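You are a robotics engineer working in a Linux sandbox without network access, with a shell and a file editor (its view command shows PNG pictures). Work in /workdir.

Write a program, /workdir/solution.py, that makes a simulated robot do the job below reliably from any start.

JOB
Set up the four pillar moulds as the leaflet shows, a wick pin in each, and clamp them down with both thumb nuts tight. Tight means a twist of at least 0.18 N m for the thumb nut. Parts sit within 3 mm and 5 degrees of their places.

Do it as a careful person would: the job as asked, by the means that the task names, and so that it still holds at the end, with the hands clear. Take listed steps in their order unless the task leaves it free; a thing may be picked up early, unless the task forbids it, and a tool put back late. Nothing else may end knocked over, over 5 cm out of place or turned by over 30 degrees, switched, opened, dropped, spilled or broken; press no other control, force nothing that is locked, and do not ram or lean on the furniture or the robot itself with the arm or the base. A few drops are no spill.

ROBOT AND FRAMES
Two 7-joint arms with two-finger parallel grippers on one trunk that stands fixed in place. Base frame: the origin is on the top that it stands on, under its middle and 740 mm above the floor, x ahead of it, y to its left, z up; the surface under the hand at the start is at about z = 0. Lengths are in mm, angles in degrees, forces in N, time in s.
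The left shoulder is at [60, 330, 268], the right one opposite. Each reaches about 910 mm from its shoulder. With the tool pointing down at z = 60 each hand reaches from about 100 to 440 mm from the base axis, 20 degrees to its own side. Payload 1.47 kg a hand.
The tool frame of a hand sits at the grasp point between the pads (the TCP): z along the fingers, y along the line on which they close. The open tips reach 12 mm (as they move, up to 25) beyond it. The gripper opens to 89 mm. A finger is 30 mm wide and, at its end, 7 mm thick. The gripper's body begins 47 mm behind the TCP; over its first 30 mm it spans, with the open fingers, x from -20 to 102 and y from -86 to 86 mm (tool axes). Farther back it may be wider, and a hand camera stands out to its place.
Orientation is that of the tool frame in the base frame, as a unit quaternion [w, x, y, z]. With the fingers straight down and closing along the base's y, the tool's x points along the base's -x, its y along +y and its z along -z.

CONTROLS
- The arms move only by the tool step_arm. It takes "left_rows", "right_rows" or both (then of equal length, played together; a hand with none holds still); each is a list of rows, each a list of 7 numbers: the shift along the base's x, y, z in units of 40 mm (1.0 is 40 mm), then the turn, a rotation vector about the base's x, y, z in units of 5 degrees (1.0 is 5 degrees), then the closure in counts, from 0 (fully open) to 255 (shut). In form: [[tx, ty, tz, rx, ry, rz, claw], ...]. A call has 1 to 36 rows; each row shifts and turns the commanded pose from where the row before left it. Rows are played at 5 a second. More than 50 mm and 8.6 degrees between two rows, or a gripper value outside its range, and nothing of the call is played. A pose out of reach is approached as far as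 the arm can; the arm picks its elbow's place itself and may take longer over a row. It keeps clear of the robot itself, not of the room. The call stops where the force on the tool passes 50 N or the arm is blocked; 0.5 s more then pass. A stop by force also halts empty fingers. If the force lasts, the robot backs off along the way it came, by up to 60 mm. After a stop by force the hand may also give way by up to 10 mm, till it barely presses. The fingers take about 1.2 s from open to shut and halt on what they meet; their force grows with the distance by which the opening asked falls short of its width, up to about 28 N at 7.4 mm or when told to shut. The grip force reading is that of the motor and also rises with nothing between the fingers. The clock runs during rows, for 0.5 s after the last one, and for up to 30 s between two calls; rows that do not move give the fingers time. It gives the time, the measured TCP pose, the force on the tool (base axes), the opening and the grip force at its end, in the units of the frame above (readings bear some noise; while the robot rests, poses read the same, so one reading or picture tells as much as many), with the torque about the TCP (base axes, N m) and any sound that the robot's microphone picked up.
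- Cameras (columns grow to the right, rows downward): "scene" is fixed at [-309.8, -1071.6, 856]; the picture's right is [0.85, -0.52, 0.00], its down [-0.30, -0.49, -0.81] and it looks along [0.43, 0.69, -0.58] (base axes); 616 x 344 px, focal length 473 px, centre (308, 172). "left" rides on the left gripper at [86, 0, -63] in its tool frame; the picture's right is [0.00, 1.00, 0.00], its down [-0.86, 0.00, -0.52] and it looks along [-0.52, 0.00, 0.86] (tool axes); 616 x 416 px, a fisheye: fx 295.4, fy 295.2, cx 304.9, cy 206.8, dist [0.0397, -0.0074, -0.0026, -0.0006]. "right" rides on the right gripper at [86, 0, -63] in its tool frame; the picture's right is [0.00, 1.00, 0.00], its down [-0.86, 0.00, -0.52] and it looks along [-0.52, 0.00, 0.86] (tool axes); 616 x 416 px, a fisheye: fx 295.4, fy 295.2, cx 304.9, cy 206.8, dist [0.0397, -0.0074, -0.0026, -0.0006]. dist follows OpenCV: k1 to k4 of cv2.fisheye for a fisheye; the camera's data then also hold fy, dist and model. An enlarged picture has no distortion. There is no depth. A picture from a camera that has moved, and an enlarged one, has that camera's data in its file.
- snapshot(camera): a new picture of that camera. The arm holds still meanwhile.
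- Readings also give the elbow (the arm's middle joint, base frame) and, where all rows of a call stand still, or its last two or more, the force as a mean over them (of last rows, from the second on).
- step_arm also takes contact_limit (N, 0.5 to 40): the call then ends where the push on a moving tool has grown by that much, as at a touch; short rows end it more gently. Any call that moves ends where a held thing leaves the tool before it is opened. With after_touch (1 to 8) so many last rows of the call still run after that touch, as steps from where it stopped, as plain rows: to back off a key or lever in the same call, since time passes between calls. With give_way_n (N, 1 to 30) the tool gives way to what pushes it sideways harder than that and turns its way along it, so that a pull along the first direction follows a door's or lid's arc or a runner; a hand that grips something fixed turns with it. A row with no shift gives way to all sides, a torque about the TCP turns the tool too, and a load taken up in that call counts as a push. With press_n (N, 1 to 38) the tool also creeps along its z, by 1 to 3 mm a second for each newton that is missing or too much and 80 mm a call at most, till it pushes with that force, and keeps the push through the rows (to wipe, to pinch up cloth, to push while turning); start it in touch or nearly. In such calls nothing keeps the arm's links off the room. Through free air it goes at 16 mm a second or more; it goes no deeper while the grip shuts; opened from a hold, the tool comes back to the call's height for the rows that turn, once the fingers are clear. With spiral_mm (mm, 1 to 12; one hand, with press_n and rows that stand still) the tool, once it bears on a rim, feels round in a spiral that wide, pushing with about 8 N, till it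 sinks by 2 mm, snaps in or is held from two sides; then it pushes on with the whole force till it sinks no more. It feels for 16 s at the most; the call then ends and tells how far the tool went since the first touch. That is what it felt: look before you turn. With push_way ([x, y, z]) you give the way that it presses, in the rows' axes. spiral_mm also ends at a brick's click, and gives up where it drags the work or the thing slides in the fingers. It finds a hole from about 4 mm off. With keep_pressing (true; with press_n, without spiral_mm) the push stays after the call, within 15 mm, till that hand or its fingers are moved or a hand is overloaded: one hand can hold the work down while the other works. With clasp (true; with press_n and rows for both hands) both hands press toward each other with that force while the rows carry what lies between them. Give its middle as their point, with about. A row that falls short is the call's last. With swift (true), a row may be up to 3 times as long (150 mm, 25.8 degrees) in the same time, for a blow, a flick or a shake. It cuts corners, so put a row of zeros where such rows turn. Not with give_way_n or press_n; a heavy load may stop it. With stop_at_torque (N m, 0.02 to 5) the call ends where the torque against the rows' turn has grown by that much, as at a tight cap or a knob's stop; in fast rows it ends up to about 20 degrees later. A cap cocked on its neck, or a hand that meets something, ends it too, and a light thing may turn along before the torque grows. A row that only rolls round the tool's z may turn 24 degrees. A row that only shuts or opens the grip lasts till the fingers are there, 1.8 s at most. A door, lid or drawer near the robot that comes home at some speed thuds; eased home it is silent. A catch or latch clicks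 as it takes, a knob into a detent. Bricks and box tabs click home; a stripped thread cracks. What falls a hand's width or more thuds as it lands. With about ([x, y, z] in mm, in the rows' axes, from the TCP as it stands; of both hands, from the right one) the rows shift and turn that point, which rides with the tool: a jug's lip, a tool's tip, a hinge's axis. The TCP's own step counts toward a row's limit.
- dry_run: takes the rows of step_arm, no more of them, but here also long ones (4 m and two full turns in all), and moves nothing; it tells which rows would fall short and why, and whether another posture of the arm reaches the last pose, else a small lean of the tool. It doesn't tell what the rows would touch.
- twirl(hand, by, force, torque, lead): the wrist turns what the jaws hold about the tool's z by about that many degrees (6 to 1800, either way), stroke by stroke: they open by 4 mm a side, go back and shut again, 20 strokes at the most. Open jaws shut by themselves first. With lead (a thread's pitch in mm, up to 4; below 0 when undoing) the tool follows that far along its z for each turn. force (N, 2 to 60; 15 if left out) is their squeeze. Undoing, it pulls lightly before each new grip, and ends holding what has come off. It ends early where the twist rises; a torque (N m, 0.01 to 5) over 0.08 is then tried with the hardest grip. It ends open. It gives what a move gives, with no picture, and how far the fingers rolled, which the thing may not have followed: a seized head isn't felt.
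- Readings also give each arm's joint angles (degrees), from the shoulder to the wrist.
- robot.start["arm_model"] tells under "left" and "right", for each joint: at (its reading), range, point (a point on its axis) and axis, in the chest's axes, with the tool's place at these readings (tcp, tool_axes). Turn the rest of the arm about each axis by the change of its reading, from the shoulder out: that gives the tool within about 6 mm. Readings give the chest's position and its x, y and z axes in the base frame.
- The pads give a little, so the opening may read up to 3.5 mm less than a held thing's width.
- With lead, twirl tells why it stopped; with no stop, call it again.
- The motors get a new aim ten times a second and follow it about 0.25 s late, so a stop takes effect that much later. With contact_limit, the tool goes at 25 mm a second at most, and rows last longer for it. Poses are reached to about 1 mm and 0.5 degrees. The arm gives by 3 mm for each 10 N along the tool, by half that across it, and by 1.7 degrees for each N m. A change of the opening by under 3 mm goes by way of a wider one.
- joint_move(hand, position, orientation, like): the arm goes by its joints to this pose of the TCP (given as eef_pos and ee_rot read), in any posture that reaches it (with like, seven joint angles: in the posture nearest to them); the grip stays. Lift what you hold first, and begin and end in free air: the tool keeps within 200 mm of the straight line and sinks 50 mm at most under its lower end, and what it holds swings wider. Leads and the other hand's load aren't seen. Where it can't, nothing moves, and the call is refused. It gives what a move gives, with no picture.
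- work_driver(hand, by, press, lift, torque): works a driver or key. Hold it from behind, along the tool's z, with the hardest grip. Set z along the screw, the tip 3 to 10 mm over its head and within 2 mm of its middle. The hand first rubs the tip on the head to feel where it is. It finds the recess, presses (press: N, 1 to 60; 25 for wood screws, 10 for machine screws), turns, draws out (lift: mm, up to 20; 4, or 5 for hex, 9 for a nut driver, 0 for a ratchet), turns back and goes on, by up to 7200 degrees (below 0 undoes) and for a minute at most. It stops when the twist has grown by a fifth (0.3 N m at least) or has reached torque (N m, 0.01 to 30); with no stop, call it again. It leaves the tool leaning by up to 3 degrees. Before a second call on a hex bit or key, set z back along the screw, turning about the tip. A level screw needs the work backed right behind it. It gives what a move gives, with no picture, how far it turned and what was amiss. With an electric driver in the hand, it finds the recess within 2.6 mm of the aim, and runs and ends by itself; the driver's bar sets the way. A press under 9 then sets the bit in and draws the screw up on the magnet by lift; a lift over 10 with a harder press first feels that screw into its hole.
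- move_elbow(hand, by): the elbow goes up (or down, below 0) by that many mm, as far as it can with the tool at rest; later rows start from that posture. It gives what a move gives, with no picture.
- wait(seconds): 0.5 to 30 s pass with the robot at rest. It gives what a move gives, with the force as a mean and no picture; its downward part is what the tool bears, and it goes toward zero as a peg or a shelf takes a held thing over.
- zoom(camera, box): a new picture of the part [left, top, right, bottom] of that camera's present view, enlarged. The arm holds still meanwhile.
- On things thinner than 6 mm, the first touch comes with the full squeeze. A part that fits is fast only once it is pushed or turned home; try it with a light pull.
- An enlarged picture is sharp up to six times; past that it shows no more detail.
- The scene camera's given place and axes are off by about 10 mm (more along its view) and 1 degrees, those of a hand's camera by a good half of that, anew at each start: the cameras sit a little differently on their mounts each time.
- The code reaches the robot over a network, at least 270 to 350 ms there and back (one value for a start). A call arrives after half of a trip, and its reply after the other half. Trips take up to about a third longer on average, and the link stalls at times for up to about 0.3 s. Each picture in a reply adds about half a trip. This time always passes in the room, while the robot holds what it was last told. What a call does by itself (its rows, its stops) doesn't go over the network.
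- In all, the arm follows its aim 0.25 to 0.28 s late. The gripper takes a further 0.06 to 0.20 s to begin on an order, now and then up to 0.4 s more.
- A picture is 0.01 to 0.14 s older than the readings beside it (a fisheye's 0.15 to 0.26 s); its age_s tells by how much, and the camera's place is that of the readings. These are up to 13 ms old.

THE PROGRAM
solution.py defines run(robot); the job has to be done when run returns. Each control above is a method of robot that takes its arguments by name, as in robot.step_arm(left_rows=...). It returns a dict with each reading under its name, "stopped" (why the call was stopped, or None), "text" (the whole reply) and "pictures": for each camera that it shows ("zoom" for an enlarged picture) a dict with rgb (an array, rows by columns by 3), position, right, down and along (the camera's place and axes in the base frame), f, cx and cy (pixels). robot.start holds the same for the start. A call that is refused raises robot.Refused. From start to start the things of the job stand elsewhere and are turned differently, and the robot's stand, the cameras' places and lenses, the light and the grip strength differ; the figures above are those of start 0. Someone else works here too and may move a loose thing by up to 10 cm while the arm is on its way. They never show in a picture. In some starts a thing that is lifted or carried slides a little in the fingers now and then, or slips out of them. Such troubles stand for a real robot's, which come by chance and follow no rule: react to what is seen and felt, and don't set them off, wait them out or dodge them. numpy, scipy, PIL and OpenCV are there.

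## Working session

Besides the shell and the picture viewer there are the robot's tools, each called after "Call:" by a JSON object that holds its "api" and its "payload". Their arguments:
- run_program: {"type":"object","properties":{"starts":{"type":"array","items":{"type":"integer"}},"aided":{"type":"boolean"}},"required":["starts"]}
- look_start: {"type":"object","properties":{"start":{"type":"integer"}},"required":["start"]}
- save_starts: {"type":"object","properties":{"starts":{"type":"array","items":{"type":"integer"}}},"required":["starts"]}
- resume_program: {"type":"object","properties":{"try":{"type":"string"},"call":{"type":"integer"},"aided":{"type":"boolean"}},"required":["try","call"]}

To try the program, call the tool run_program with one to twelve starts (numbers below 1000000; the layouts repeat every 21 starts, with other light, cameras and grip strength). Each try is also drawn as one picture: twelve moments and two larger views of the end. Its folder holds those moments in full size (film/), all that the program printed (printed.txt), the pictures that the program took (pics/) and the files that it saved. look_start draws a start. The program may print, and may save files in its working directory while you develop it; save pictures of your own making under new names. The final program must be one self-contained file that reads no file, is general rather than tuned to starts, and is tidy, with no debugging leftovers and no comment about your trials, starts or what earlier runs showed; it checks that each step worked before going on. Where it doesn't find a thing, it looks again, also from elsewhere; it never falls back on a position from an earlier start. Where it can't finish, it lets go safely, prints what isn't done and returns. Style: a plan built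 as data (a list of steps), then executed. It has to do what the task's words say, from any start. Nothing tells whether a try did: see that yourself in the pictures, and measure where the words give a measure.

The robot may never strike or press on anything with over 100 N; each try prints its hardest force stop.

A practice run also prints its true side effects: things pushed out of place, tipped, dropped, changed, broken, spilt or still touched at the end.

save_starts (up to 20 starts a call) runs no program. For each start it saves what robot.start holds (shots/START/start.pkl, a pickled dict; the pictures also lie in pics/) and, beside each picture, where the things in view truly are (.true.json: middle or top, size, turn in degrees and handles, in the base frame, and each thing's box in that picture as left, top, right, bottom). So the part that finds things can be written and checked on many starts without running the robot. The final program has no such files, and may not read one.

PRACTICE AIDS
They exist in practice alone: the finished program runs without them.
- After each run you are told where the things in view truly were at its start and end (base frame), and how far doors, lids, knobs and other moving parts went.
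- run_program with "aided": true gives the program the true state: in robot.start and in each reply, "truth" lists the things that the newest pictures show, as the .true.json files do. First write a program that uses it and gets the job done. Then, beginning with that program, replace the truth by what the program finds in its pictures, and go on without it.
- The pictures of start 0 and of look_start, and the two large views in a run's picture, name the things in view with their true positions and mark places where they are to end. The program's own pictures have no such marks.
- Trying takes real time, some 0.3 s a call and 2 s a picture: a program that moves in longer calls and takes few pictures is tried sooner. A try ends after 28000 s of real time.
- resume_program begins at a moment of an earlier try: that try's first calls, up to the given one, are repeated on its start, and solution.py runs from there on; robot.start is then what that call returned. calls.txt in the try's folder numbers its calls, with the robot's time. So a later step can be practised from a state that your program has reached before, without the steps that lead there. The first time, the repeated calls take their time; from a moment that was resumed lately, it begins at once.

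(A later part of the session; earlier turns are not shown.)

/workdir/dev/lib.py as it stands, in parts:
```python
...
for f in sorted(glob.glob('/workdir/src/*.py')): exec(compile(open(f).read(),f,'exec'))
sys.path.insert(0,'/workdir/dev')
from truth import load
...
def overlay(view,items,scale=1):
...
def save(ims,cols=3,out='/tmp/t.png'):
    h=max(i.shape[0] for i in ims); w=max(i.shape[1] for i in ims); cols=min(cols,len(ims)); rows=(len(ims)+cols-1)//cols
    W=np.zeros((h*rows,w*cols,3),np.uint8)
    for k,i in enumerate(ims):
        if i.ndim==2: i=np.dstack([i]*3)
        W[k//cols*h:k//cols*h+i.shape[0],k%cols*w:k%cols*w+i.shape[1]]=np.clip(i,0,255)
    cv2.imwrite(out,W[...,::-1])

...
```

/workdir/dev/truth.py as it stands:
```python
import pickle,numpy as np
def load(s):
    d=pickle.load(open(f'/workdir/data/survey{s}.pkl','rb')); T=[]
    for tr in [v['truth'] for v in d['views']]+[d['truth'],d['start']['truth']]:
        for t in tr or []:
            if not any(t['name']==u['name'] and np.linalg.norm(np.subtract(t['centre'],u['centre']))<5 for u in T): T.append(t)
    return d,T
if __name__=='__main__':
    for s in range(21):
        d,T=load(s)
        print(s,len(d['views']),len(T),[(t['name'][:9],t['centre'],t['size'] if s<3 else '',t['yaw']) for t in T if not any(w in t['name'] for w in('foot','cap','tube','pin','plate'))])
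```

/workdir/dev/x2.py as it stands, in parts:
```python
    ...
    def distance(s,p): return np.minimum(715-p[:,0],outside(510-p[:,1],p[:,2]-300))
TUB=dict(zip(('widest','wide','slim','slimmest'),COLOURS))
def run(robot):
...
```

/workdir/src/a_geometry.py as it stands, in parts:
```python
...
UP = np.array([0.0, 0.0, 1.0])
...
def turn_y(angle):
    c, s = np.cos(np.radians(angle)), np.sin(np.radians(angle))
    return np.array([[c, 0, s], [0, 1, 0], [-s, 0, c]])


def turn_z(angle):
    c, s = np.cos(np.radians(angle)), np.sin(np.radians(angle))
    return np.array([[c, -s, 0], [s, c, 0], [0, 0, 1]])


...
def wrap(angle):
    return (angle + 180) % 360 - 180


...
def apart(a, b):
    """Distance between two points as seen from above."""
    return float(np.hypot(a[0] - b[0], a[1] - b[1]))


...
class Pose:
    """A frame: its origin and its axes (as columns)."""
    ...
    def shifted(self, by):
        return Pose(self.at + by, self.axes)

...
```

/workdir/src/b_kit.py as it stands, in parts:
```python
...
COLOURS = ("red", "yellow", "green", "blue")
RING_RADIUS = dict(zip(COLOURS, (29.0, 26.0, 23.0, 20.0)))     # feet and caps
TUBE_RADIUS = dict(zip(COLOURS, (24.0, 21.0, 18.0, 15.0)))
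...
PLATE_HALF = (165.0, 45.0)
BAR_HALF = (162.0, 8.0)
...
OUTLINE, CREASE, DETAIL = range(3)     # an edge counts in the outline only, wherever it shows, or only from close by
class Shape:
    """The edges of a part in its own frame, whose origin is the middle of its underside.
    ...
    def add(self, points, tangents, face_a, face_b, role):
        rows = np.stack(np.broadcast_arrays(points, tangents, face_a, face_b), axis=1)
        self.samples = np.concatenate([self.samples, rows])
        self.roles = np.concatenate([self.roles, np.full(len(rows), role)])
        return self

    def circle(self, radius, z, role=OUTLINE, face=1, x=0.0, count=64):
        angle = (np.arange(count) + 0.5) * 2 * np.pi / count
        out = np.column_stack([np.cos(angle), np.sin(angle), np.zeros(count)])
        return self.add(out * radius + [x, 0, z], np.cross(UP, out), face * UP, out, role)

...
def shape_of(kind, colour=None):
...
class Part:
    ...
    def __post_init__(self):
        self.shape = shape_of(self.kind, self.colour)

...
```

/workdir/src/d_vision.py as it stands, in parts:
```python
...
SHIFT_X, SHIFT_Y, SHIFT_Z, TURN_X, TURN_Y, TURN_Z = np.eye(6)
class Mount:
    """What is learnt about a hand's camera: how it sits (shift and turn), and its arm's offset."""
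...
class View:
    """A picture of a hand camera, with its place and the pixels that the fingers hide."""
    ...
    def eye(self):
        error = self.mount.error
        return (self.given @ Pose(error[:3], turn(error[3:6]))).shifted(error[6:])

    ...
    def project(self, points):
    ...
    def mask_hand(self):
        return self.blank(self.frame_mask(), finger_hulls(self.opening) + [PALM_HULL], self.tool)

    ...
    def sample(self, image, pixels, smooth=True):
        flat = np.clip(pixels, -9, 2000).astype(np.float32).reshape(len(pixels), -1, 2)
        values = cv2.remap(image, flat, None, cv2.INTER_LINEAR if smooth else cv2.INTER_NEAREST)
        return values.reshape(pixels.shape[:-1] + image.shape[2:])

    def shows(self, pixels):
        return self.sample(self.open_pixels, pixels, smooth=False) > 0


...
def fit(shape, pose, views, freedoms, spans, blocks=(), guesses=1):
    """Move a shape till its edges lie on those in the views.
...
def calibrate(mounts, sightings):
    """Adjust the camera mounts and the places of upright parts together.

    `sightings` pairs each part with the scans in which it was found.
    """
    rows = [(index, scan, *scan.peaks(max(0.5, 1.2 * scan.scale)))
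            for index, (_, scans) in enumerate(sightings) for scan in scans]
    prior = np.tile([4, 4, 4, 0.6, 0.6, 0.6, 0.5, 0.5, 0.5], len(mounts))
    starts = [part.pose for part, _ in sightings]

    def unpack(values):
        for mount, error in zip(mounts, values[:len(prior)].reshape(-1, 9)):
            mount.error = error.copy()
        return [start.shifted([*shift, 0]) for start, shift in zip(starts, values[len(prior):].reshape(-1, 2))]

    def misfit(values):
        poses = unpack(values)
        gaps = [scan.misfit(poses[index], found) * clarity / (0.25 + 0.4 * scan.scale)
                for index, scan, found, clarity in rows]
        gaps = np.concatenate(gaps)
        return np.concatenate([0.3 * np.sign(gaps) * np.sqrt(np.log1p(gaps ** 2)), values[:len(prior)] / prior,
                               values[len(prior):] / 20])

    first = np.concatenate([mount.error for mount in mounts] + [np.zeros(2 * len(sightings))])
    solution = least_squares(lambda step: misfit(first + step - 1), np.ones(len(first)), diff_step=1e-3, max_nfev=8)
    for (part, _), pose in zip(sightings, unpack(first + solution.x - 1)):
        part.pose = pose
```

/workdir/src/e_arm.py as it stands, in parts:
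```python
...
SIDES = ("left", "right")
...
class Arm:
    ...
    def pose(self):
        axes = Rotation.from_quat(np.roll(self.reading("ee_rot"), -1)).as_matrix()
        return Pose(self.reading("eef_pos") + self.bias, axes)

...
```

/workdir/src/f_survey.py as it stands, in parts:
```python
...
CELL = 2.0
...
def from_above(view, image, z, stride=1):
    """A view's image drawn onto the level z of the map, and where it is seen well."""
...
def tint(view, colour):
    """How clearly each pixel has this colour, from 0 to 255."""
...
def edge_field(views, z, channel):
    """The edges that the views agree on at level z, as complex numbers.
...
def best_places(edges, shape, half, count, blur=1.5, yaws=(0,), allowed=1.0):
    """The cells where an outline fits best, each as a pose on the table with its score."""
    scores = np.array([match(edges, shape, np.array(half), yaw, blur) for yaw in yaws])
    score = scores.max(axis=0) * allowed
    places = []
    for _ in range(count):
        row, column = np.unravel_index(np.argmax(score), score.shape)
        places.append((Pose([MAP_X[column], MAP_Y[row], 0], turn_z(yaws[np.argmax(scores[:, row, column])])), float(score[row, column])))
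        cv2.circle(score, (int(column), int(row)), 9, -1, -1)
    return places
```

```bash
cd /workdir; cat >> src/f_survey.py <<'E'


def nearest_views(views, pose, count=5):
    """The views that show a place best."""
    at = pose.at[None] + UP * 10
    showing = [view for view in views if view.shows(view.project(at))[0] and apart(view.eye.at, pose.at) < 420]
    return sorted(showing, key=lambda view: np.linalg.norm(view.eye.at - pose.at) / view.focal[0])[:count]


def learn_mounts(mounts, views, rings):
    """Calibrate the cameras on coloured parts whose places are roughly known."""
    for span in (12, 3):
        sightings = []
        for part in rings:
            fits = [fit(part.shape, part.pose, [view], [SHIFT_X, SHIFT_Y], [span, span]) for view in nearest_views(views, part.pose, 20)]
            sightings.append((part, [found.scans[0] for found in fits
                                     if found.quality > 0.7 and found.scans[0].share > 0.8 and found.scans[0].scale < 1.9]))
        calibrate(mounts, [sighting for sighting in sightings if len(sighting[1]) > 1])


def fullness(views, pose, colour):
    """How much of a ring's inside is coloured: all of a foot's, but only the spokes of a cap."""
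    angle, radius = np.meshgrid(np.radians(np.arange(0, 360, 6)), np.linspace(9, RING_RADIUS[colour] - 8, 4))
    points = pose.at + np.stack([radius * np.cos(angle), radius * np.sin(angle), np.full_like(angle, 12)], -1)
    return min([view.sample(tint(view, colour), view.project(points)).mean() / 255 for view in nearest_views(views, pose, 2)], default=0)
E
cat > /tmp/a.py <<'E'
import sys; sys.path.insert(0,'/workdir/dev')
from lib import *
for s in map(int,sys.argv[1:]):
  d,T=load(s); t0=time.time()
  M={k:Mount() for k in SIDES}
  V=[View(v['pic'],M[v['hand']]) for v in d['views']]
  R=[Part('foot',c,p) for c in COLOURS for p,q in best_places(edge_field(V,12,c),shape_of('foot',c),[RING_RADIUS[c]],2,blur=4)]
  for r in R:
    if r is min([x for x in R if x.colour==r.colour],key=lambda x:fullness(V,x.pose,x.colour)): r.kind='cap'; r.__post_init__()
  learn_mounts(list(M.values()),V,R)
  pickle.dump({k:m.error for k,m in M.items()},open(f'/workdir/data/mount{s}.pkl','wb'))
  o=[]
  for c in COLOURS:
    E=edge_field(V,14,c); sh=shape_of('foot',c)
    P=best_places(E,sh,[RING_RADIUS[c]],3,blur=2)
    tr=[t for t in T if t['name'].startswith(c) and t['name'].split()[-1] in('foot','cap')]
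    def tag(p): return ''.join(t['name'].split()[-1][0] for t in tr if apart(p.at,t['centre'])<5) or '-'
    o.append(' '.join('%s%d/%d/%d'%(tag(p),100*q,100*fit(sh,p,nearest_views(V,p),[SHIFT_X,SHIFT_Y],[3,3]).quality,100*fullness(V,p,c)) for p,q in P))
  print(s,' | '.join(o),int(time.time()-t0),flush=True)
E
python3 /tmp/a.py $(seq 0 10) & python3 /tmp/a.py $(seq 11 20); wait
```

```text
11 c41/67/55 -25/26/100 -11/22/70 | c39/63/70 -30/46/100 -16/19/84 | c40/67/58 -23/28/94 -16/22/54 | -43/66/95 -26/52/97 -15/30/100 12
0 c40/70/52 f35/98/100 -11/25/28 | c36/76/63 f27/75/90 -16/23/33 | c41/70/61 f37/100/99 -16/22/55 | -41/77/87 f31/100/100 -9/23/64 13
12 c38/73/54 -24/90/100 -11/26/89 | c37/65/72 -24/86/55 -19/25/60 | f42/95/90 c40/60/67 -19/25/73 | c42/72/100 f33/100/100 -15/15/52 12
1 c43/76/57 f32/99/100 -9/7/19 | c38/72/61 f26/87/99 -16/25/47 | c46/79/58 f41/98/92 -18/24/54 | -42/67/100 f34/99/100 -19/24/96 12
2 c39/70/52 f23/90/100 -9/30/37 | c37/70/65 f24/88/98 -17/23/36 | c43/68/60 f33/99/100 -17/29/56 | c40/65/100 f31/100/99 -15/37/97 11
13 c40/67/58 f31/99/100 -9/24/83 | c36/68/66 -24/64/97 -12/52/84 | c43/69/58 f38/92/94 -18/29/81 | -40/65/100 f29/100/100 -19/35/75 14
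3 c43/70/54 f36/100/100 -10/8/26 | c39/62/83 f27/71/99 -18/23/64 | c40/61/84 f35/97/100 -19/24/71 | c45/79/100 f36/97/100 -15/19/54 11
14 c40/66/57 f28/100/100 -9/22/83 | c35/66/72 -26/87/99 -16/82/93 | c42/65/82 f39/87/99 -19/23/80 | -42/72/95 f30/100/100 -16/38/52 11
4 c43/68/51 f34/99/100 -9/16/30 | c40/64/65 f29/72/100 -20/22/61 | c43/75/48 f34/96/100 -17/17/55 | -40/65/95 f36/99/100 -15/37/98 14
15 c41/69/47 f27/100/100 -11/23/86 | c40/77/69 -24/87/98 -19/26/62 | f46/93/90 c42/76/29 -17/29/65 | -43/72/93 f27/100/100 -19/29/87 12
16 c42/69/61 f32/97/100 -10/18/0 | c26/49/86 f26/77/94 -18/23/58 | c46/82/47 f42/97/98 -18/27/79 | -42/67/99 f33/100/100 -17/20/70 11
5 f35/98/100 c34/61/69 -10/31/9 | c33/62/82 f26/55/95 -11/39/31 | c45/69/40 f39/91/98 -17/26/67 | -45/75/99 f35/98/100 -20/38/88 13
17 c44/71/51 f34/99/100 -10/17/0 | c37/66/62 f26/79/99 -16/22/35 | c41/68/46 f30/100/100 -18/22/53 | -44/79/100 f30/100/100 -15/27/99 12
6 c40/66/50 f34/100/100 -9/12/8 | c35/62/74 f32/47/100 -16/47/38 | c40/70/46 f38/98/100 -19/16/65 | -43/76/97 f32/100/100 -16/14/77 14
18 c42/71/51 f32/99/100 -11/5/18 | c39/60/65 f22/79/97 -17/23/45 | f41/96/86 c34/49/91 -19/23/66 | -38/78/99 f33/87/100 -14/16/91 11
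7 c44/71/34 f35/96/99 -10/40/2 | f28/76/100 c28/48/84 -22/23/86 | c42/75/52 f29/99/100 -18/29/70 | -45/80/97 f35/96/100 -13/9/86 13
19 c42/70/37 f36/98/100 -11/10/33 | c37/70/65 f31/62/100 -20/22/85 | c44/69/60 f41/92/62 -17/26/52 | -40/63/100 f30/100/100 -15/37/100 13
8 c42/67/53 f34/99/100 -10/11/24 | c38/78/70 f30/74/100 -17/23/29 | c43/68/73 f38/90/100 -18/22/67 | -42/73/100 f33/99/100 -14/28/100 10
20 c38/61/60 f28/100/100 -9/32/51 | c36/68/64 f29/79/99 -20/29/83 | c42/73/26 f38/93/75 -17/24/61 | c42/69/94 f32/100/100 -15/28/93 10
9 c37/68/49 f34/99/100 -11/28/1 | c38/66/69 f30/68/100 -16/20/49 | c40/66/57 f28/95/39 -17/15/66 | c44/74/95 f26/90/100 -14/36/98 10
10 c34/60/64 f33/100/100 -11/23/19 | c34/65/80 f26/70/99 -19/20/50 | c42/67/61 f40/97/100 -17/22/70 | -42/69/98 f33/96/100 -17/21/86 12
```

```bash
cd /workdir; cat > /tmp/a.py <<'E'
import sys; sys.path.insert(0,'/workdir/dev')
from lib import *
for s in map(int,sys.argv[1:]):
  d,T=load(s); t0=time.time()
  M={k:Mount() for k in SIDES}
  V=[View(v['pic'],M[v['hand']]) for v in d['views']]
  o=[]
  for c in COLOURS:
    E=edge_field(V,12,c)
    P=best_places(E,shape_of('foot',c),[RING_RADIUS[c]],3,blur=4)
    tr=[t for t in T if t['name'].startswith(c) and t['name'].split()[-1] in('foot','cap')]
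    def tag(p): return ''.join(t['name'].split()[-1][0]+'%d'%apart(p.at,t['centre']) for t in tr if apart(p.at,t['centre'])<35) or '-'
    def qq(k,p): return 100*np.mean([fit(shape_of(k,c),p,[v],[SHIFT_X,SHIFT_Y],[12,12]).quality for v in nearest_views(V,p)])
    o.append(' '.join('%s:%d/%d'%(tag(p),qq('foot',p),qq('cap',p)) for p,q in P))
  print(s,' | '.join(o),int(time.time()-t0),flush=True)
E
python3 /tmp/a.py 0 2 5 6 7 9 & python3 /tmp/a.py $(seq 11 16); wait
```

```text
0 f1:88/99 c2:63/100 c19:55/72 | c6:75/80 f3:87/85 -:30/28 | f5:94/99 c1:68/99 -:33/36 | -:74/98 f3:100/96 -:55/68 4
11 f4:73/92 c3:72/95 f17:65/92 | c3:72/88 f1:73/83 -:25/23 | f5:65/98 c4:75/99 -:26/29 | f3:87/95 -:81/98 -:30/28 5
2 f8:89/64 c2:71/99 f15:89/63 | c6:72/87 f4:79/87 -:32/32 | f6:99/70 c9:66/75 c9:72/99 | f4:100/83 c8:62/99 -:37/36 4
12 f4:70/90 c7:90/85 c14:58/62 | f6:60/90 c8:72/67 -:42/46 | f3:78/96 c6:63/85 -:35/40 | f5:90/85 c3:73/99 -:31/42 5
5 c7:53/65 f13:49/62 f12:61/67 | f11:55/93 f23:57/93 c6:59/82 | c3:59/89 f10:54/72 f15:60/79 | f13:78/82 -:67/99 -:48/44 5
13 f6:99/91 c5:69/94 f13:99/91 | c8:60/88 f11:89/78 c11:53/71 | f5:84/87 c2:70/94 -:41/43 | -:77/100 f7:87/79 -:34/39 5
6 f1:98/93 c1:77/99 f18:98/93 | c2:70/93 f2:72/87 -:44/43 | f2:99/97 c2:75/96 -:38/38 | f2:99/96 -:87/98 -:39/36 5
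14 f3:99/92 c8:78/87 c10:78/91 | c5:69/90 f7:91/93 -:29/37 | f6:89/98 c5:74/96 -:33/36 | -:74/94 f6:100/100 -:31/27 5
7 c1:72/100 f2:95/95 f18:77/93 | f3:68/92 c2:53/90 -:27/23 | c2:82/98 f2:100/92 -:34/41 | -:88/98 f2:96/94 -:13/14 5
15 c3:63/97 f10:100/57 f28:100/60 | c1:73/91 f6:94/71 -:28/27 | f2:93/87 c2:71/100 -:33/35 | -:80/100 f6:100/70 -:36/32 5
9 f6:95/91 c3:71/100 -:28/28 | c5:74/85 f4:56/92 f14:57/92 | c1:71/100 f10:95/100 -:38/37 | c5:84/98 f4:90/87 -:28/27 4
16 f0:92/61 c2:98/81 f18:95/51 | f1:81/70 c5:58/86 -:30/26 | c3:92/73 f3:96/67 -:37/38 | f3:98/67 -:90/98 -:22/22 5
```

```bash
cd /workdir; python3 - <<'E'
s=open('src/f_survey.py').read()
s=s[:s.index('def fullness')]
s=s.replace("cv2.circle(score, (int(column), int(row)), 9, -1, -1)","cv2.circle(score, (int(column), int(row)), int(np.clip(1.3 * min(half), 14, 40) / CELL), -1, -1)")
open('src/f_survey.py','w').write(s)
E
cat > /tmp/a.py <<'E'
import sys; sys.path.insert(0,'/workdir/dev')
from lib import *
TUB=dict(zip(('widest','wide','slim','slimmest'),COLOURS))
for s in map(int,sys.argv[1:]):
  d,T=load(s); t0=time.time()
  M={k:Mount() for k in SIDES}
  V=[View(v['pic'],M[v['hand']]) for v in d['views']]
  R=[Part(t['name'].split()[-1],t['name'].split()[0],Pose([*t['centre'][:2],0])) for t in T if t['name'].split()[-1] in('foot','cap') and t['name'].split()[0] in COLOURS]
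  learn_mounts(list(M.values()),V,R)
  pickle.dump({k:m.error for k,m in M.items()},open(f'/workdir/data/mount{s}.pkl','wb'))
  E=edge_field(V,90,'grey'); o=[]
  for c in COLOURS:
    sh=shape_of('tube',c); P=best_places(E,sh,[TUBE_RADIUS[c]-1.3],3)
    tr=[t for t in T if t['name'].endswith('tube')]
    def tag(p): return ''.join(TUB[t['name'].split()[0]][0] for t in tr if apart(p.at,t['centre'])<6) or '-'
    o.append(' '.join('%s%d/%d'%(tag(p),100*q,100*fit(sh,p,nearest_views(V,p),[SHIFT_X,SHIFT_Y],[4,4]).quality) for p,q in P))
  E=edge_field(V,3,'grey'); sh=shape_of('pin'); P=best_places(E,sh,[11],30); tr=[t for t in T if t['name'].endswith('pin')]
  Q=[(fit(sh,p,nearest_views(V,p),[SHIFT_X,SHIFT_Y],[3,3]).quality,i,any(apart(p.at,t['centre'])<5 for t in tr)) for i,(p,q) in enumerate(P)]
  o.append(' '.join('%s%d#%d'%('*' if t else '-',100*q,i) for q,i,t in sorted(Q)[::-1][:6])+' n%d'%len(tr))
  print(s,' | '.join(o),int(time.time()-t0),flush=True)
E
python3 /tmp/a.py $(seq 0 10) & python3 /tmp/a.py $(seq 11 20); wait
```

```text
11 r43/31 y25/29 -21/27 | r43/31 y33/37 -22/37 | y33/34 r32/29 -23/46 | b34/37 -32/41 y30/33 | *87#4 *83#3 *79#1 *78#8 -50#0 -48#13 n4 3
0 r66/90 y32/51 -26/19 | r69/49 y51/85 g42/44 | g64/86 y56/43 r36/39 | g73/40 b62/86 -29/36 | *90#3 *87#5 *87#6 *83#4 -59#25 -49#1 n4 4
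12 y41/47 r40/94 -27/35 | y60/81 g44/47 r44/58 | y70/49 g64/85 b41/44 | g72/47 b62/87 y38/46 | *89#7 *88#4 *86#6 *80#3 -49#0 -46#12 n4 5
1 r52/86 y38/49 -22/32 | y59/86 r56/45 g25/45 | y65/46 g48/79 b40/43 | g65/45 b64/91 -41/28 | *87#6 *84#4 *82#8 *81#2 -55#29 -52#9 n4 4
13 r65/89 -29/38 y24/47 | r64/48 y39/92 g37/47 | g60/85 b42/52 y38/58 | g65/48 b59/92 -36/41 | *88#2 *82#4 *82#1 *80#0 -57#6 -56#13 n4 4
2 r55/85 y42/49 -26/27 | y64/90 r59/46 g41/47 | y70/45 g61/90 b44/47 | g65/48 b61/95 y36/42 | *85#4 *85#3 *83#0 *81#5 -49#26 -47#17 n4 5
14 r62/81 y41/47 -22/17 | r71/50 y58/88 g35/50 | y70/41 g48/74 r45/39 | g58/51 b56/79 y41/43 | *82#2 *82#4 *81#0 *74#8 -54#7 -44#24 n4 4
3 r51/80 y44/47 -22/29 | r65/49 y62/84 g44/40 | y71/45 g65/89 b40/48 | g73/41 b63/86 y38/49 | *82#2 *80#10 *80#7 *79#0 -56#8 -52#23 n4 4
15 r63/82 y34/44 -25/19 | r73/43 y56/85 -35/25 | y65/44 b43/43 g42/86 | b64/93 g46/49 -42/44 | *85#7 *82#1 *81#3 *78#2 -55#29 -49#15 n4 4
4 r51/64 y45/46 -25/26 | r64/57 y60/68 g45/39 | y72/46 g65/77 r46/27 | g71/43 b58/91 y45/35 | *86#2 *86#5 *84#6 *71#1 -46#8 -43#14 n4 4
16 r46/90 y34/56 -23/17 | y58/88 r48/56 g42/51 | g64/94 y63/44 b37/49 | g65/47 b61/94 -44/48 | *84#0 *83#3 *82#2 *80#5 -55#16 -53#4 n4 4
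5 r59/74 y39/38 -23/17 | r71/50 y60/66 g40/39 | y72/44 g57/75 b45/41 | g67/42 b61/79 y45/31 | *84#0 *83#2 *81#5 *78#1 -53#9 -46#27 n4 3
17 r57/82 y39/41 -28/22 | r64/40 y58/79 g44/45 | y66/43 g64/82 b46/45 | g68/44 b66/87 -42/44 | *87#5 *86#1 *82#3 *78#0 -52#7 -43#25 n4 4
6 r53/84 -24/36 y23/59 | r58/44 g40/46 y31/88 | g61/85 b38/44 y37/37 | g71/45 b60/83 -47/32 | *85#1 *83#5 *81#3 *81#0 -60#15 -49#10 n4 5
18 r63/82 y32/49 -23/38 | r66/48 y57/73 g33/49 | y61/47 g56/84 b33/46 | g60/52 b52/92 y38/44 | *84#3 *80#0 *80#1 *74#5 -60#6 -47#21 n4 4
7 r52/83 -33/25 y32/41 | r62/46 y57/83 -36/29 | y72/40 g61/82 b35/46 | g68/44 b59/91 y40/36 | *88#4 *85#5 *84#1 *81#2 -49#16 -47#10 n4 4
19 r47/61 y34/38 -21/36 | r59/44 y56/63 g40/37 | y72/41 g59/70 r36/33 | g72/43 b56/71 y48/34 | *91#2 *87#3 *85#0 *84#1 -46#5 -41#22 n4 4
8 r59/82 y42/54 -25/29 | r70/41 y60/85 g47/47 | y68/46 g65/90 b44/45 | g72/39 b61/90 y41/49 | *88#6 *76#0 *75#7 *71#5 -44#9 -41#4 n4 6
20 r59/87 y30/42 -26/33 | r66/44 y55/81 g29/42 | y62/53 g53/79 r37/44 | b63/93 g59/39 y34/44 | *90#14 *89#3 *89#8 *86#2 -74#26 -59#19 n4 4
9 r50/74 y45/43 -24/34 | y62/72 r59/40 g39/47 | y71/45 g59/75 b45/46 | g72/46 b62/71 y43/43 | *91#4 *87#5 *87#3 *84#2 -46#13 -44#15 n4 4
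10 r60/61 y35/45 -24/41 | r73/44 y56/66 g43/36 | y70/39 g60/74 r47/32 | g72/36 b65/77 y40/41 | *91#4 *87#0 *86#1 *80#7 -41#9 -40#17 n4 5
```

```bash
cd /workdir; cat > /tmp/a.py <<'E'
import sys; sys.path.insert(0,'/workdir/dev')
from lib import *
for s in range(21): print(s,*[v[:6] for v in pickle.load(open(f'/workdir/data/mount{s}.pkl','rb')).values()])
s=11
d,T=load(s)
M={k:Mount() for k in SIDES}
V=[View(v['pic'],M[v['hand']]) for v in d['views']]
R=[Part(t['name'].split()[-1],t['name'].split()[0],Pose([*t['centre'][:2],0])) for t in T if t['name'].split()[-1] in('foot','cap') and t['name'].split()[0] in COLOURS]
save([overlay(v,[(p.shape,p.pose) for p in R]) for v in [V[i] for i in (0,2,3,6,8,9)]])
print([(str(r),r.pose.at) for r in R])
E
python3 /tmp/a.py
```

```text
0 [-0.79  1.85 -6.25 -0.05  0.25  0.14] [ 3.91  2.62 -5.82 -0.29 -0.68 -0.21]
1 [-0.4   0.94  3.37 -0.13  0.08 -0.21] [  0.03   5.1  -13.48  -0.2   -0.23  -0.07]
2 [ 1.67 -4.75 -3.57  0.31 -0.31  0.48] [ 7.05  0.39  2.02 -0.27  0.35  0.19]
3 [-1.3  -1.   -8.98 -0.39  0.07 -0.18] [-1.8   7.19 -1.14  0.3   0.4   0.26]
4 [-3.28 -6.03 -5.12 -0.08  0.22 -0.3 ] [ 1.38  0.56 -0.97  0.3  -0.45 -0.56]
5 [ 4.36 -7.58 -8.23  0.17  0.48  0.95] [ 6.28  2.79 -9.4  -0.23  0.18  0.07]
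6 [-0.87  1.   -2.35  0.35  0.29  0.13] [ 1.42  0.85  2.31 -0.45  0.02  0.22]
7 [ 1.52  0.59 -3.44 -0.38  0.11  0.14] [-0.15  1.88  2.29  0.45 -0.07  0.03]
8 [ 1.37  3.1   5.43 -0.2  -0.09 -0.46] [-2.94 -0.15  4.3  -0.04  0.22 -0.03]
9 [ 6.91 -1.06 -2.6   0.05  0.24 -0.46] [-2.17 -0.83  3.91 -0.09  0.49  0.11]
10 [-3.21  2.62 16.96 -0.07  0.1  -0.22] [  6.37  -0.76 -11.61  -0.59  -0.43  -0.19]
11 [0. 0. 0. 0. 0. 0.] [ 2.19  1.77  6.23  0.18  0.56 -0.71]
12 [-4.98  4.89 -9.42  0.15  0.29 -0.21] [ 1.87  6.29  9.78 -0.23  0.08  0.36]
13 [ 0.66 -1.94 -9.3   0.06  1.06 -0.52] [ 0.05 -1.15  1.87  0.71  0.29 -0.08]
14 [ 0.98  3.91 -2.66 -0.2   0.05 -0.5 ] [ 1.55  8.62  7.19  0.29 -0.06 -0.31]
15 [ 5.8  -2.53  6.78 -0.05  0.3  -0.71] [ 1.63  6.3  -5.46  0.03 -0.01  0.12]
16 [ 1.35 -2.86  5.93 -0.08  0.02 -0.37] [ 1.93  1.32  9.64 -0.4   0.29 -0.63]
17 [ 1.95 -5.74  7.35 -0.25  0.04  0.09] [-1.79  0.49  0.89  0.37 -0.43  0.03]
18 [-1.    0.96 -5.3   0.63 -0.4   0.32] [-2.48  0.64 10.16 -0.48 -0.37  0.31]
19 [ 3.4  -0.17 -3.99 -0.26  0.06 -0.06] [ 1.72  2.24  1.22  0.62 -0.11 -0.03]
20 [ 0.44 -0.3  -7.34  0.    0.07 -0.  ] [-1.11  3.96  0.25 -0.07  0.55 -0.11]
[('red foot', array([172., 231.,   0.])), ('red cap', array([ 259., -281.,    0.])), ('yellow foot', array([105., 110.,   0.])), ('yellow cap', array([ 243., -388.,    0.])), ('green foot', array([262., 417.,   0.])), ('green cap', array([ 522., -369.,    0.])), ('blue foot', array([528., 275.,   0.]))]
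```

View /tmp/t.png

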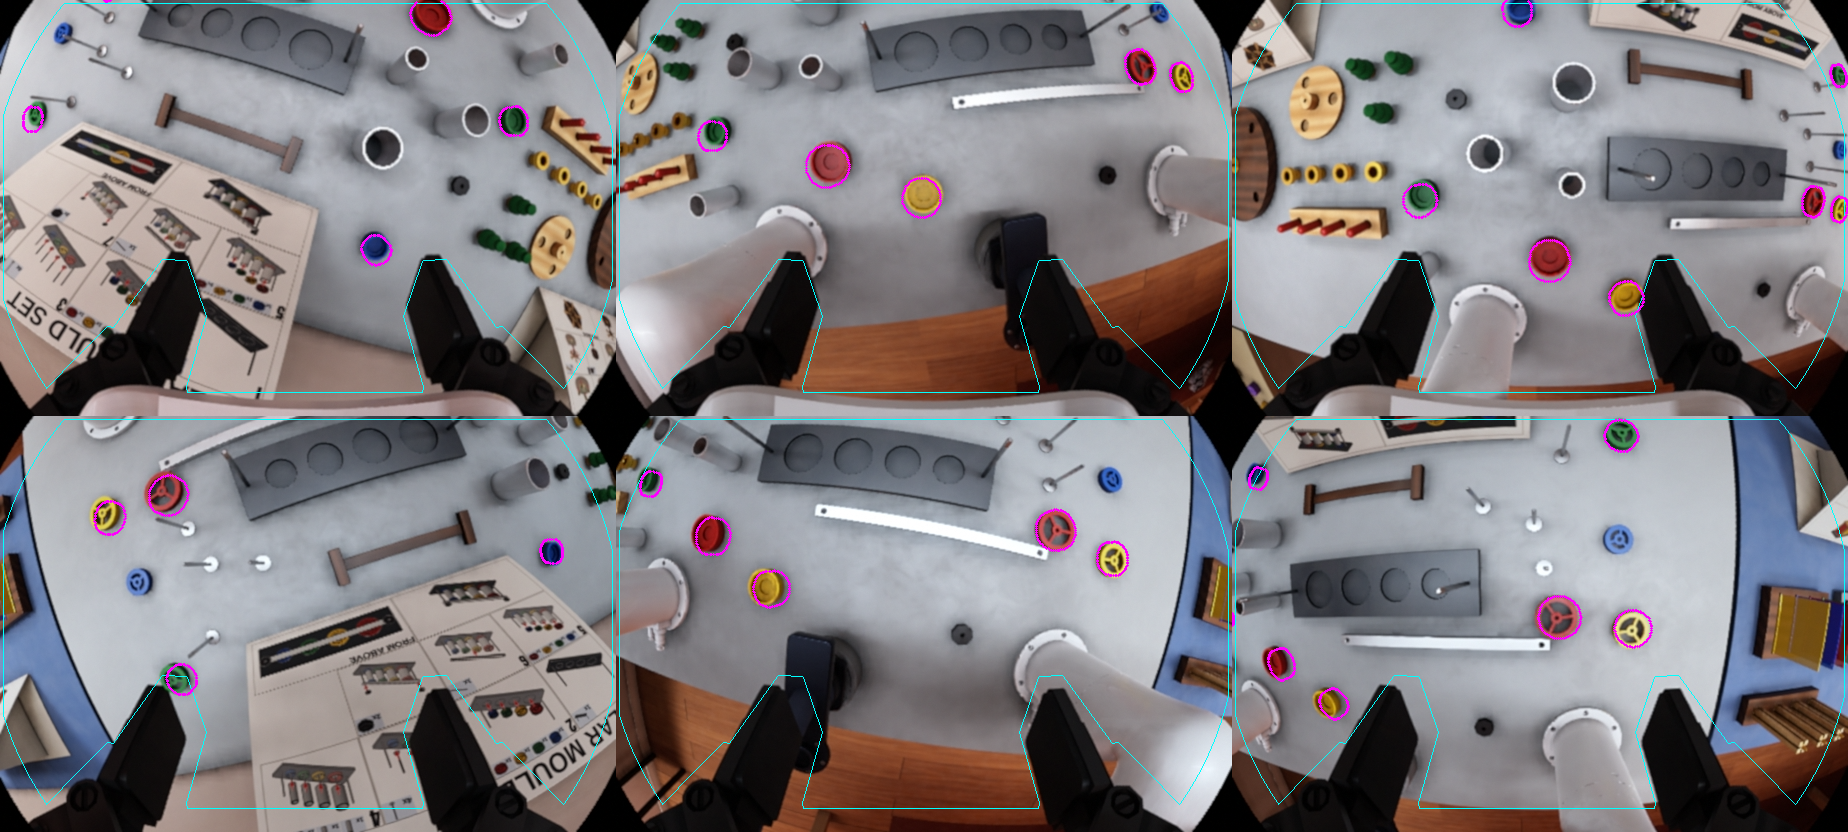

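```bash
cd /workdir; python3 - <<'E'
s=open('src/f_survey.py').read()
s=s.replace("for span in (12, 3):","for span, least in ((16, 0.3), (6, 0.5), (3, 0.7)):").replace("found.quality > 0.7 and","found.quality > least and")
s=s.replace("""if len(sighting[1]) > 1])
""","""if len(sighting[1]) > 1])
        for view in views:
            view.open_pixels = view.mask_hand()
""")
open('src/f_survey.py','w').write(s)
s=open('src/d_vision.py').read()
s=s.replace("[4, 4, 4, 0.6,","[4, 4, 8, 0.6,")
open('src/d_vision.py','w').write(s)
E
cat > /tmp/a.py <<'E'
import sys; sys.path.insert(0,'/workdir/dev')
from lib import *
for s in map(int,sys.argv[1:]):
  d,T=load(s); t0=time.time()
  M={k:Mount() for k in SIDES}
  V=[View(v['pic'],M[v['hand']]) for v in d['views']]
  R=[Part(t['name'].split()[-1],t['name'].split()[0],Pose([*t['centre'][:2],0])) for t in T if t['name'].split()[-1] in('foot','cap') and t['name'].split()[0] in COLOURS]
  learn_mounts(list(M.values()),V,R)
  pickle.dump({k:m.error for k,m in M.items()},open(f'/workdir/data/mount{s}.pkl','wb'))
  E=edge_field(V,14,'light'); o=[]
  sh=shape_of('nut'); P=best_places(E,sh,[14.5],15,blur=2)
  Q=[(fit(sh,p,nearest_views(V,p),[SHIFT_X,SHIFT_Y],[3,3]).quality,i,q,p.at) for i,(p,q) in enumerate(P)]
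  o.append(' '.join('%d/%d#%d(%d,%d)'%(100*q,100*q2,i,*p[:2]) for q,i,q2,p in sorted(Q,key=lambda a:-a[0])[:4]))
  sh=shape_of('plate'); (p,q),=best_places(E,sh,PLATE_HALF,1,blur=3,yaws=range(0,180,3)); t=[t for t in T if 'plate' in t['name']][0]
  F=[fit(sh,Pose(p.at,p.axes@turn_z(a)),nearest_views(V,p),[SHIFT_X,SHIFT_Y,TURN_Z],[4,4,2]) for a in(0,180)]
  f=max(F,key=lambda f:f.quality)
  o.append('plate %d/%d %.1f %.1f'%(100*f.quality,100*min(f.quality for f in F),apart(f.pose.at,t['centre']),wrap(f.pose.yaw-t['yaw'])))
  E=edge_field(V,22,'grey'); sh=shape_of('bar'); P=best_places(E,sh,BAR_HALF,4,blur=2.5,yaws=range(0,180,2))
  G=[]
  for p,q in P:
    F=[fit(sh,p.shifted(UP*z),nearest_views(V,p),[SHIFT_X,SHIFT_Y,TURN_Z,SHIFT_Z,[*p.at*0,*p.axes[:,1]]],[8,5,1.5,0,0]) for z in(0,7,14)]
    f=max(F,key=lambda f:f.quality); G.append((f,q))
  G.sort(key=lambda g:-g[0].quality); f=G[0][0]
  o.append('bar %s y%.1f p%.1f '%(f.pose.at.round(1),f.pose.yaw,f.pose.lean)+' '.join('%d/%d'%(100*f.quality,100*q) for f,q in G))
  print(s,' | '.join(o),int(time.time()-t0),flush=True)
E
python3 /tmp/a.py $(seq 0 10) & python3 /tmp/a.py $(seq 11 20); wait
```

```text
11 91/58#1(396,362) 82/65#0(90,-178) 65/44#6(522,-370) 48/56#3(454,510) | plate 91/44 0.8 -0.2 | bar [ 221.3 -112.2   -0.2] y90.1 p0.0 91/44 75/42 68/41 44/42 14
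0 100/53#1(224,172) 100/44#6(182,-322) 70/46#5(490,-492) 55/53#0(82,192) | plate 93/43 0.4 0.4 | bar [ 437.5 -158.8   12.9] y91.1 p0.0 87/51 67/48 61/47 52/44 16
12 100/50#1(286,136) 98/49#3(194,98) 66/49#2(566,-210) 54/48#4(506,610) | plate 91/39 1.3 -0.4 | bar [502.4  99.3   9.3] y90.4 p1.1 81/48 67/45 63/45 54/42 14
1 99/54#0(174,0) 97/50#2(620,362) 91/53#1(262,16) 59/48#3(504,610) | plate 90/41 1.4 -0.2 | bar [498.6 114.2  13.5] y90.0 p0.0 79/52 64/48 63/48 54/45 14
13 99/54#0(64,-68) 94/43#6(370,520) 77/51#1(454,-150) 60/41#7(454,658) | plate 92/43 0.9 -0.3 | bar [437.4 161.6  12.8] y88.9 p0.1 83/51 64/47 61/47 47/44 12
2 100/47#5(212,444) 99/50#2(100,216) 71/56#0(220,-280) 58/40#7(14,232) | plate 96/46 1.8 0.3 | bar [350.8  82.4  -0.8] y98.3 p0.1 53/51 52/48 48/48 46/45 14
14 97/53#1(360,444) 96/55#0(234,32) 68/47#5(504,-238) 58/44#8(456,660) | plate 90/43 1.3 0.3 | bar [438.7 223.6  14.2] y87.7 p0.3 79/55 62/51 58/51 49/49 12
3 100/58#1(486,268) 93/59#0(172,-196) 58/46#7(596,-342) 54/41#8(40,224) | plate 90/42 0.8 0.3 | bar [485.6  42.8  12.4] y100.0 p0.1 75/54 55/51 54/51 42/48 12
15 99/47#5(272,90) 93/48#2(370,438) 75/34#12(598,460) 70/52#0(368,-230) | plate 87/45 0.5 -0.3 | bar [504.1 128.2  13.1] y89.2 p0.0 82/47 64/44 61/44 52/42 11
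4 91/53#3(186,120) 86/63#0(534,364) 76/49#6(428,-230) 55/57#1(384,526) | plate 85/39 0.1 -0.1 | bar [426.7  87.4   6. ] y104.1 p2.6 79/53 58/50 54/49 48/47 11
16 100/46#3(458,364) 91/52#0(132,-230) 85/51#2(276,-14) 60/44#4(504,610) | plate 82/50 1.1 -0.5 | bar [473.6 122.7  13.8] y82.0 p0.2 84/54 64/50 63/50 50/47 12
5 100/56#0(342,-112) 98/50#4(304,562) 77/52#1(166,66) 57/46#5(456,660) | plate 85/43 1.2 -0.2 | bar [436.3 125.   13.6] y93.5 p0.4 75/54 59/50 57/51 46/48 10
17 100/51#1(212,24) 99/51#2(256,98) 75/55#0(288,-324) 53/49#4(504,610) | plate 89/47 0.7 0.0 | bar [504.5  89.1  13.6] y88.1 p0.2 79/48 64/45 57/46 49/43 12
6 99/54#1(208,50) 75/42#7(502,654) 74/54#0(246,-244) 51/52#2(504,594) | plate 93/45 1.9 -0.3 | bar [489.8 145.   12.9] y89.4 p0.0 82/51 67/47 59/47 56/44 10
7 97/50#3(82,-12) 88/50#4(106,486) 76/54#0(262,-194) 51/49#5(506,544) | plate 80/49 2.6 0.1 | bar [476.4  65.3  12.8] y88.6 p0.1 83/47 67/45 62/45 54/43 11
18 99/49#0(190,38) 85/48#2(528,326) 57/39#9(250,518) 55/47#4(642,-218) | plate 85/38 1.5 -0.2 | bar [497.9 119.4   5.9] y86.8 p0.1 79/45 47/42 47/43 46/43 13
19 96/62#0(218,240) 96/56#2(162,-178) 74/53#5(238,-262) 50/56#3(434,474) | plate 95/46 0.7 0.3 | bar [453.   -8.6   8.7] y97.4 p3.1 86/49 66/46 62/48 54/46 10
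8 98/54#1(240,336) 95/52#2(238,252) 72/55#0(228,-248) 47/50#3(506,444) | plate 28/27 9.7 0.4 | bar [231.9  15.1  -0.6] y177.5 p0.1 89/44 72/41 43/43 42/42 12
20 100/49#3(204,-34) 99/49#2(400,126) 70/51#1(180,-142) 49/48#5(504,410) | plate 91/43 1.3 -0.4 | bar [481.7 -72.5  12.8] y94.1 p0.1 85/50 70/46 63/46 56/44 10
9 99/54#1(100,218) 94/60#0(456,368) 60/47#5(100,-228) 52/53#2(454,610) | plate 92/44 0.6 -0.6 | bar [443.8 159.3  14.7] y94.8 p0.0 82/49 62/45 58/47 46/44 9
10 99/50#4(266,-164) 98/57#0(226,178) 77/53#1(208,-270) 51/49#5(504,446) | plate 86/40 0.8 0.0 | bar [452.1  89.8  -0.8] y91.2 p0.1 91/47 66/44 66/44 45/43 10
```

```bash
cd /workdir; cat >> dev/lib.py <<'E'
def survey_views(s):
    d,T=load(s); M={k:Mount() for k in SIDES}
    for k,e in pickle.load(open(f'/workdir/data/mount{s}.pkl','rb')).items(): M[k].error=e
    return [View(v['pic'],M[v['hand']]) for v in d['views']],T
def mosaic(V,z=0):
    L=[from_above(v,v.rgb,z) for v in V]; g=np.stack(np.meshgrid(MAP_X,MAP_Y),-1)
    D=np.array([np.where(seen,np.linalg.norm(g-v.eye.at[:2],axis=2),1e4) for v,(im,seen) in zip(V,L)])
    A=np.array([im for im,_ in L]); k=D.argmin(0)
    return np.take_along_axis(A,k[None,...,None],0)[0]*(D.min(0)<1e4)[...,None].astype(np.uint8)
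E
cat > /tmp/a.py <<'E'
import sys; sys.path.insert(0,'/workdir/dev')
from lib import *
ims=[]
for s in (6,8,18,12):
    V,T=survey_views(s); ims.append(mosaic(V))
save(ims,4)
E
python3 /tmp/a.py
```

```text
(no output)
```

View /tmp/t.png

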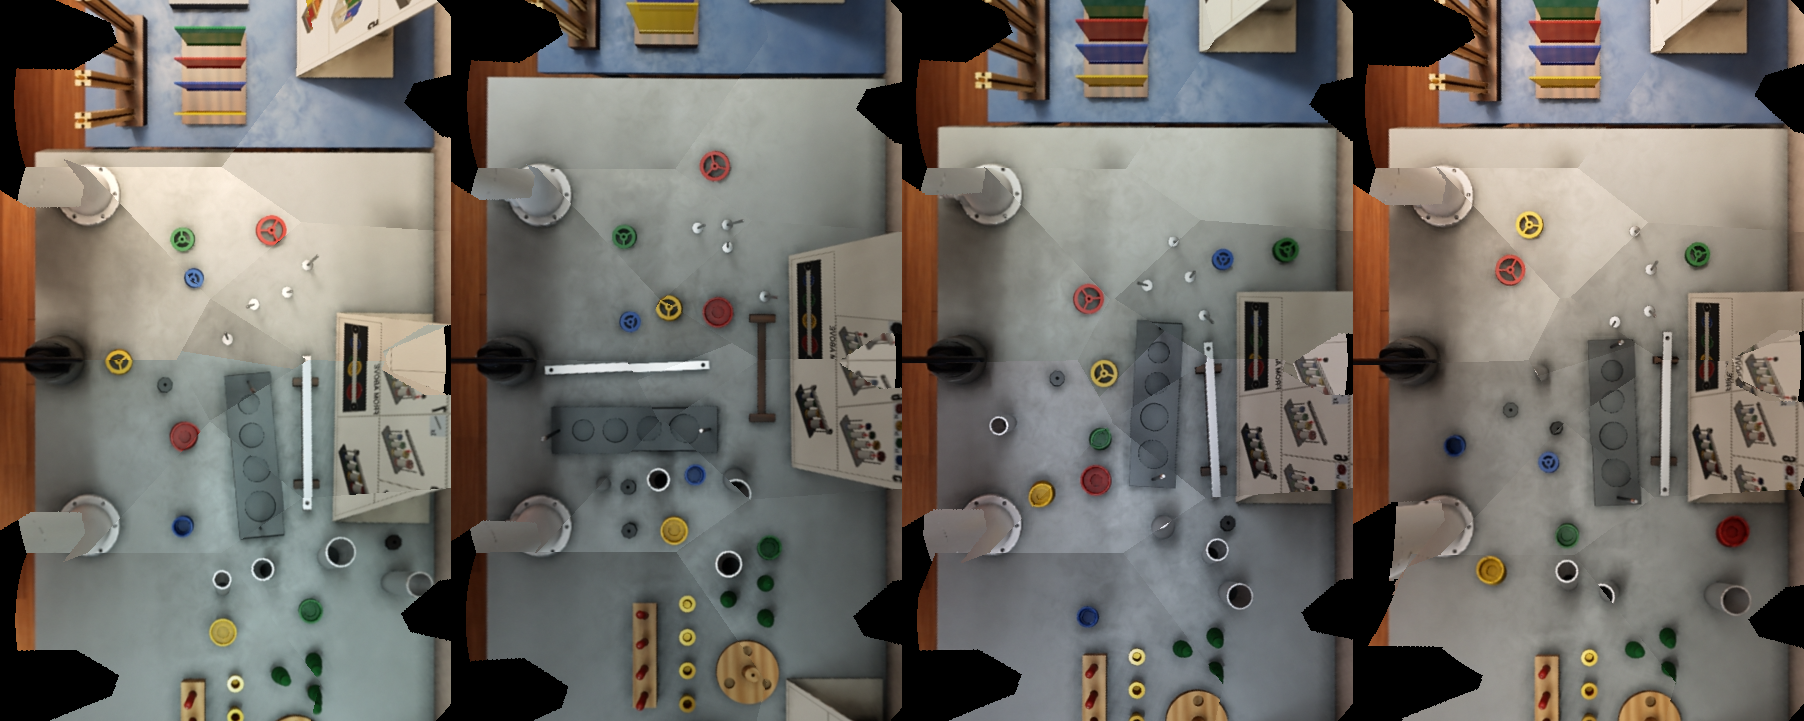

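```bash
cd /workdir; cat > /tmp/a.py <<'E'
import sys; sys.path.insert(0,'/workdir/dev')
from lib import *
def leaf(W=210,L=297,lean=28):
    sh=Shape(); up=turn_y(lean)@UP; n=turn_y(lean)@[-1,0,0]; side=np.array([0,1.,0])
    t=np.linspace(0,1,32)[1:-1,None]
    for s in(-1,1):
        sh.add(s*W*side+t*L*up,up,n,s*side,CREASE)
        sh.add((2*t-1)*W*side+(s>0)*L*up,side,n,s*up,CREASE)
    return sh
ims=[]
for s in (1,8,3,18):
    V,T=survey_views(s); sh=leaf()
    E=edge_field(V,0,'grey')
    P=best_places(E,sh,(0.1,210),5,blur=2,yaws=range(-30,31,2),allowed=(MAP_X[None]>380)&(MAP_X[None]<680)&(abs(MAP_Y[:,None])<300))
    F=[fit(sh,p,nearest_views(V,p,8),[SHIFT_X,[*p.axes[:,1],0,0,0],TURN_Z,[0,0,0,*p.axes[:,1]]],[4,20,1,3],guesses=3) for p,q in P]
    print(s,[(p.at[:2],round(q,2),f.pose.at[:2],round(f.pose.yaw,1),round(f.pose.lean,1),round(f.quality,2)) for (p,q),f in zip(P,F)][:3])
    f=max(F,key=lambda f:f.quality)
    ims+=[overlay(v,[(sh,f.pose)]) for v in (V[0],V[6])]
save(ims[:6])
E
python3 /tmp/a.py
```

```text
1 [(array([494., 170.]), 0.41, array([494.85, 171.05]), 1.4, 0.4, 0.31), (array([438.,  56.]), 0.4, array([436.52,  56.27]), -6.1, 0.3, 0.32), (array([494., 154.]), 0.4, array([494.04, 154.45]), 1.9, 0.5, 0.3)]
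8 [(array([558.,   2.]), 0.44, array([557.92,   2.14]), -0.9, 0.4, 0.9), (array([558., -14.]), 0.43, array([557.91,   2.18]), -0.9, 0.4, 0.89), (array([558.,  18.]), 0.43, array([557.93,   2.18]), -0.9, 0.4, 0.89)]
3 [(array([426.,  26.]), 0.41, array([424.66,  25.8 ]), 1.4, 0.0, 0.28), (array([426.,  10.]), 0.41, array([424.99,  11.52]), 1.4, 0.3, 0.29), (array([424.,  60.]), 0.4, array([423.77,  61.34]), 1.4, 0.1, 0.29)]
18 [(array([492., 136.]), 0.44, array([492.45, 136.58]), -2.6, 0.6, 0.46), (array([492., 120.]), 0.44, array([491.87, 120.85]), -2.9, 0.4, 0.4), (array([494., 150.]), 0.43, array([493.99, 149.63]), -1.7, 0.0, 0.37)]
```

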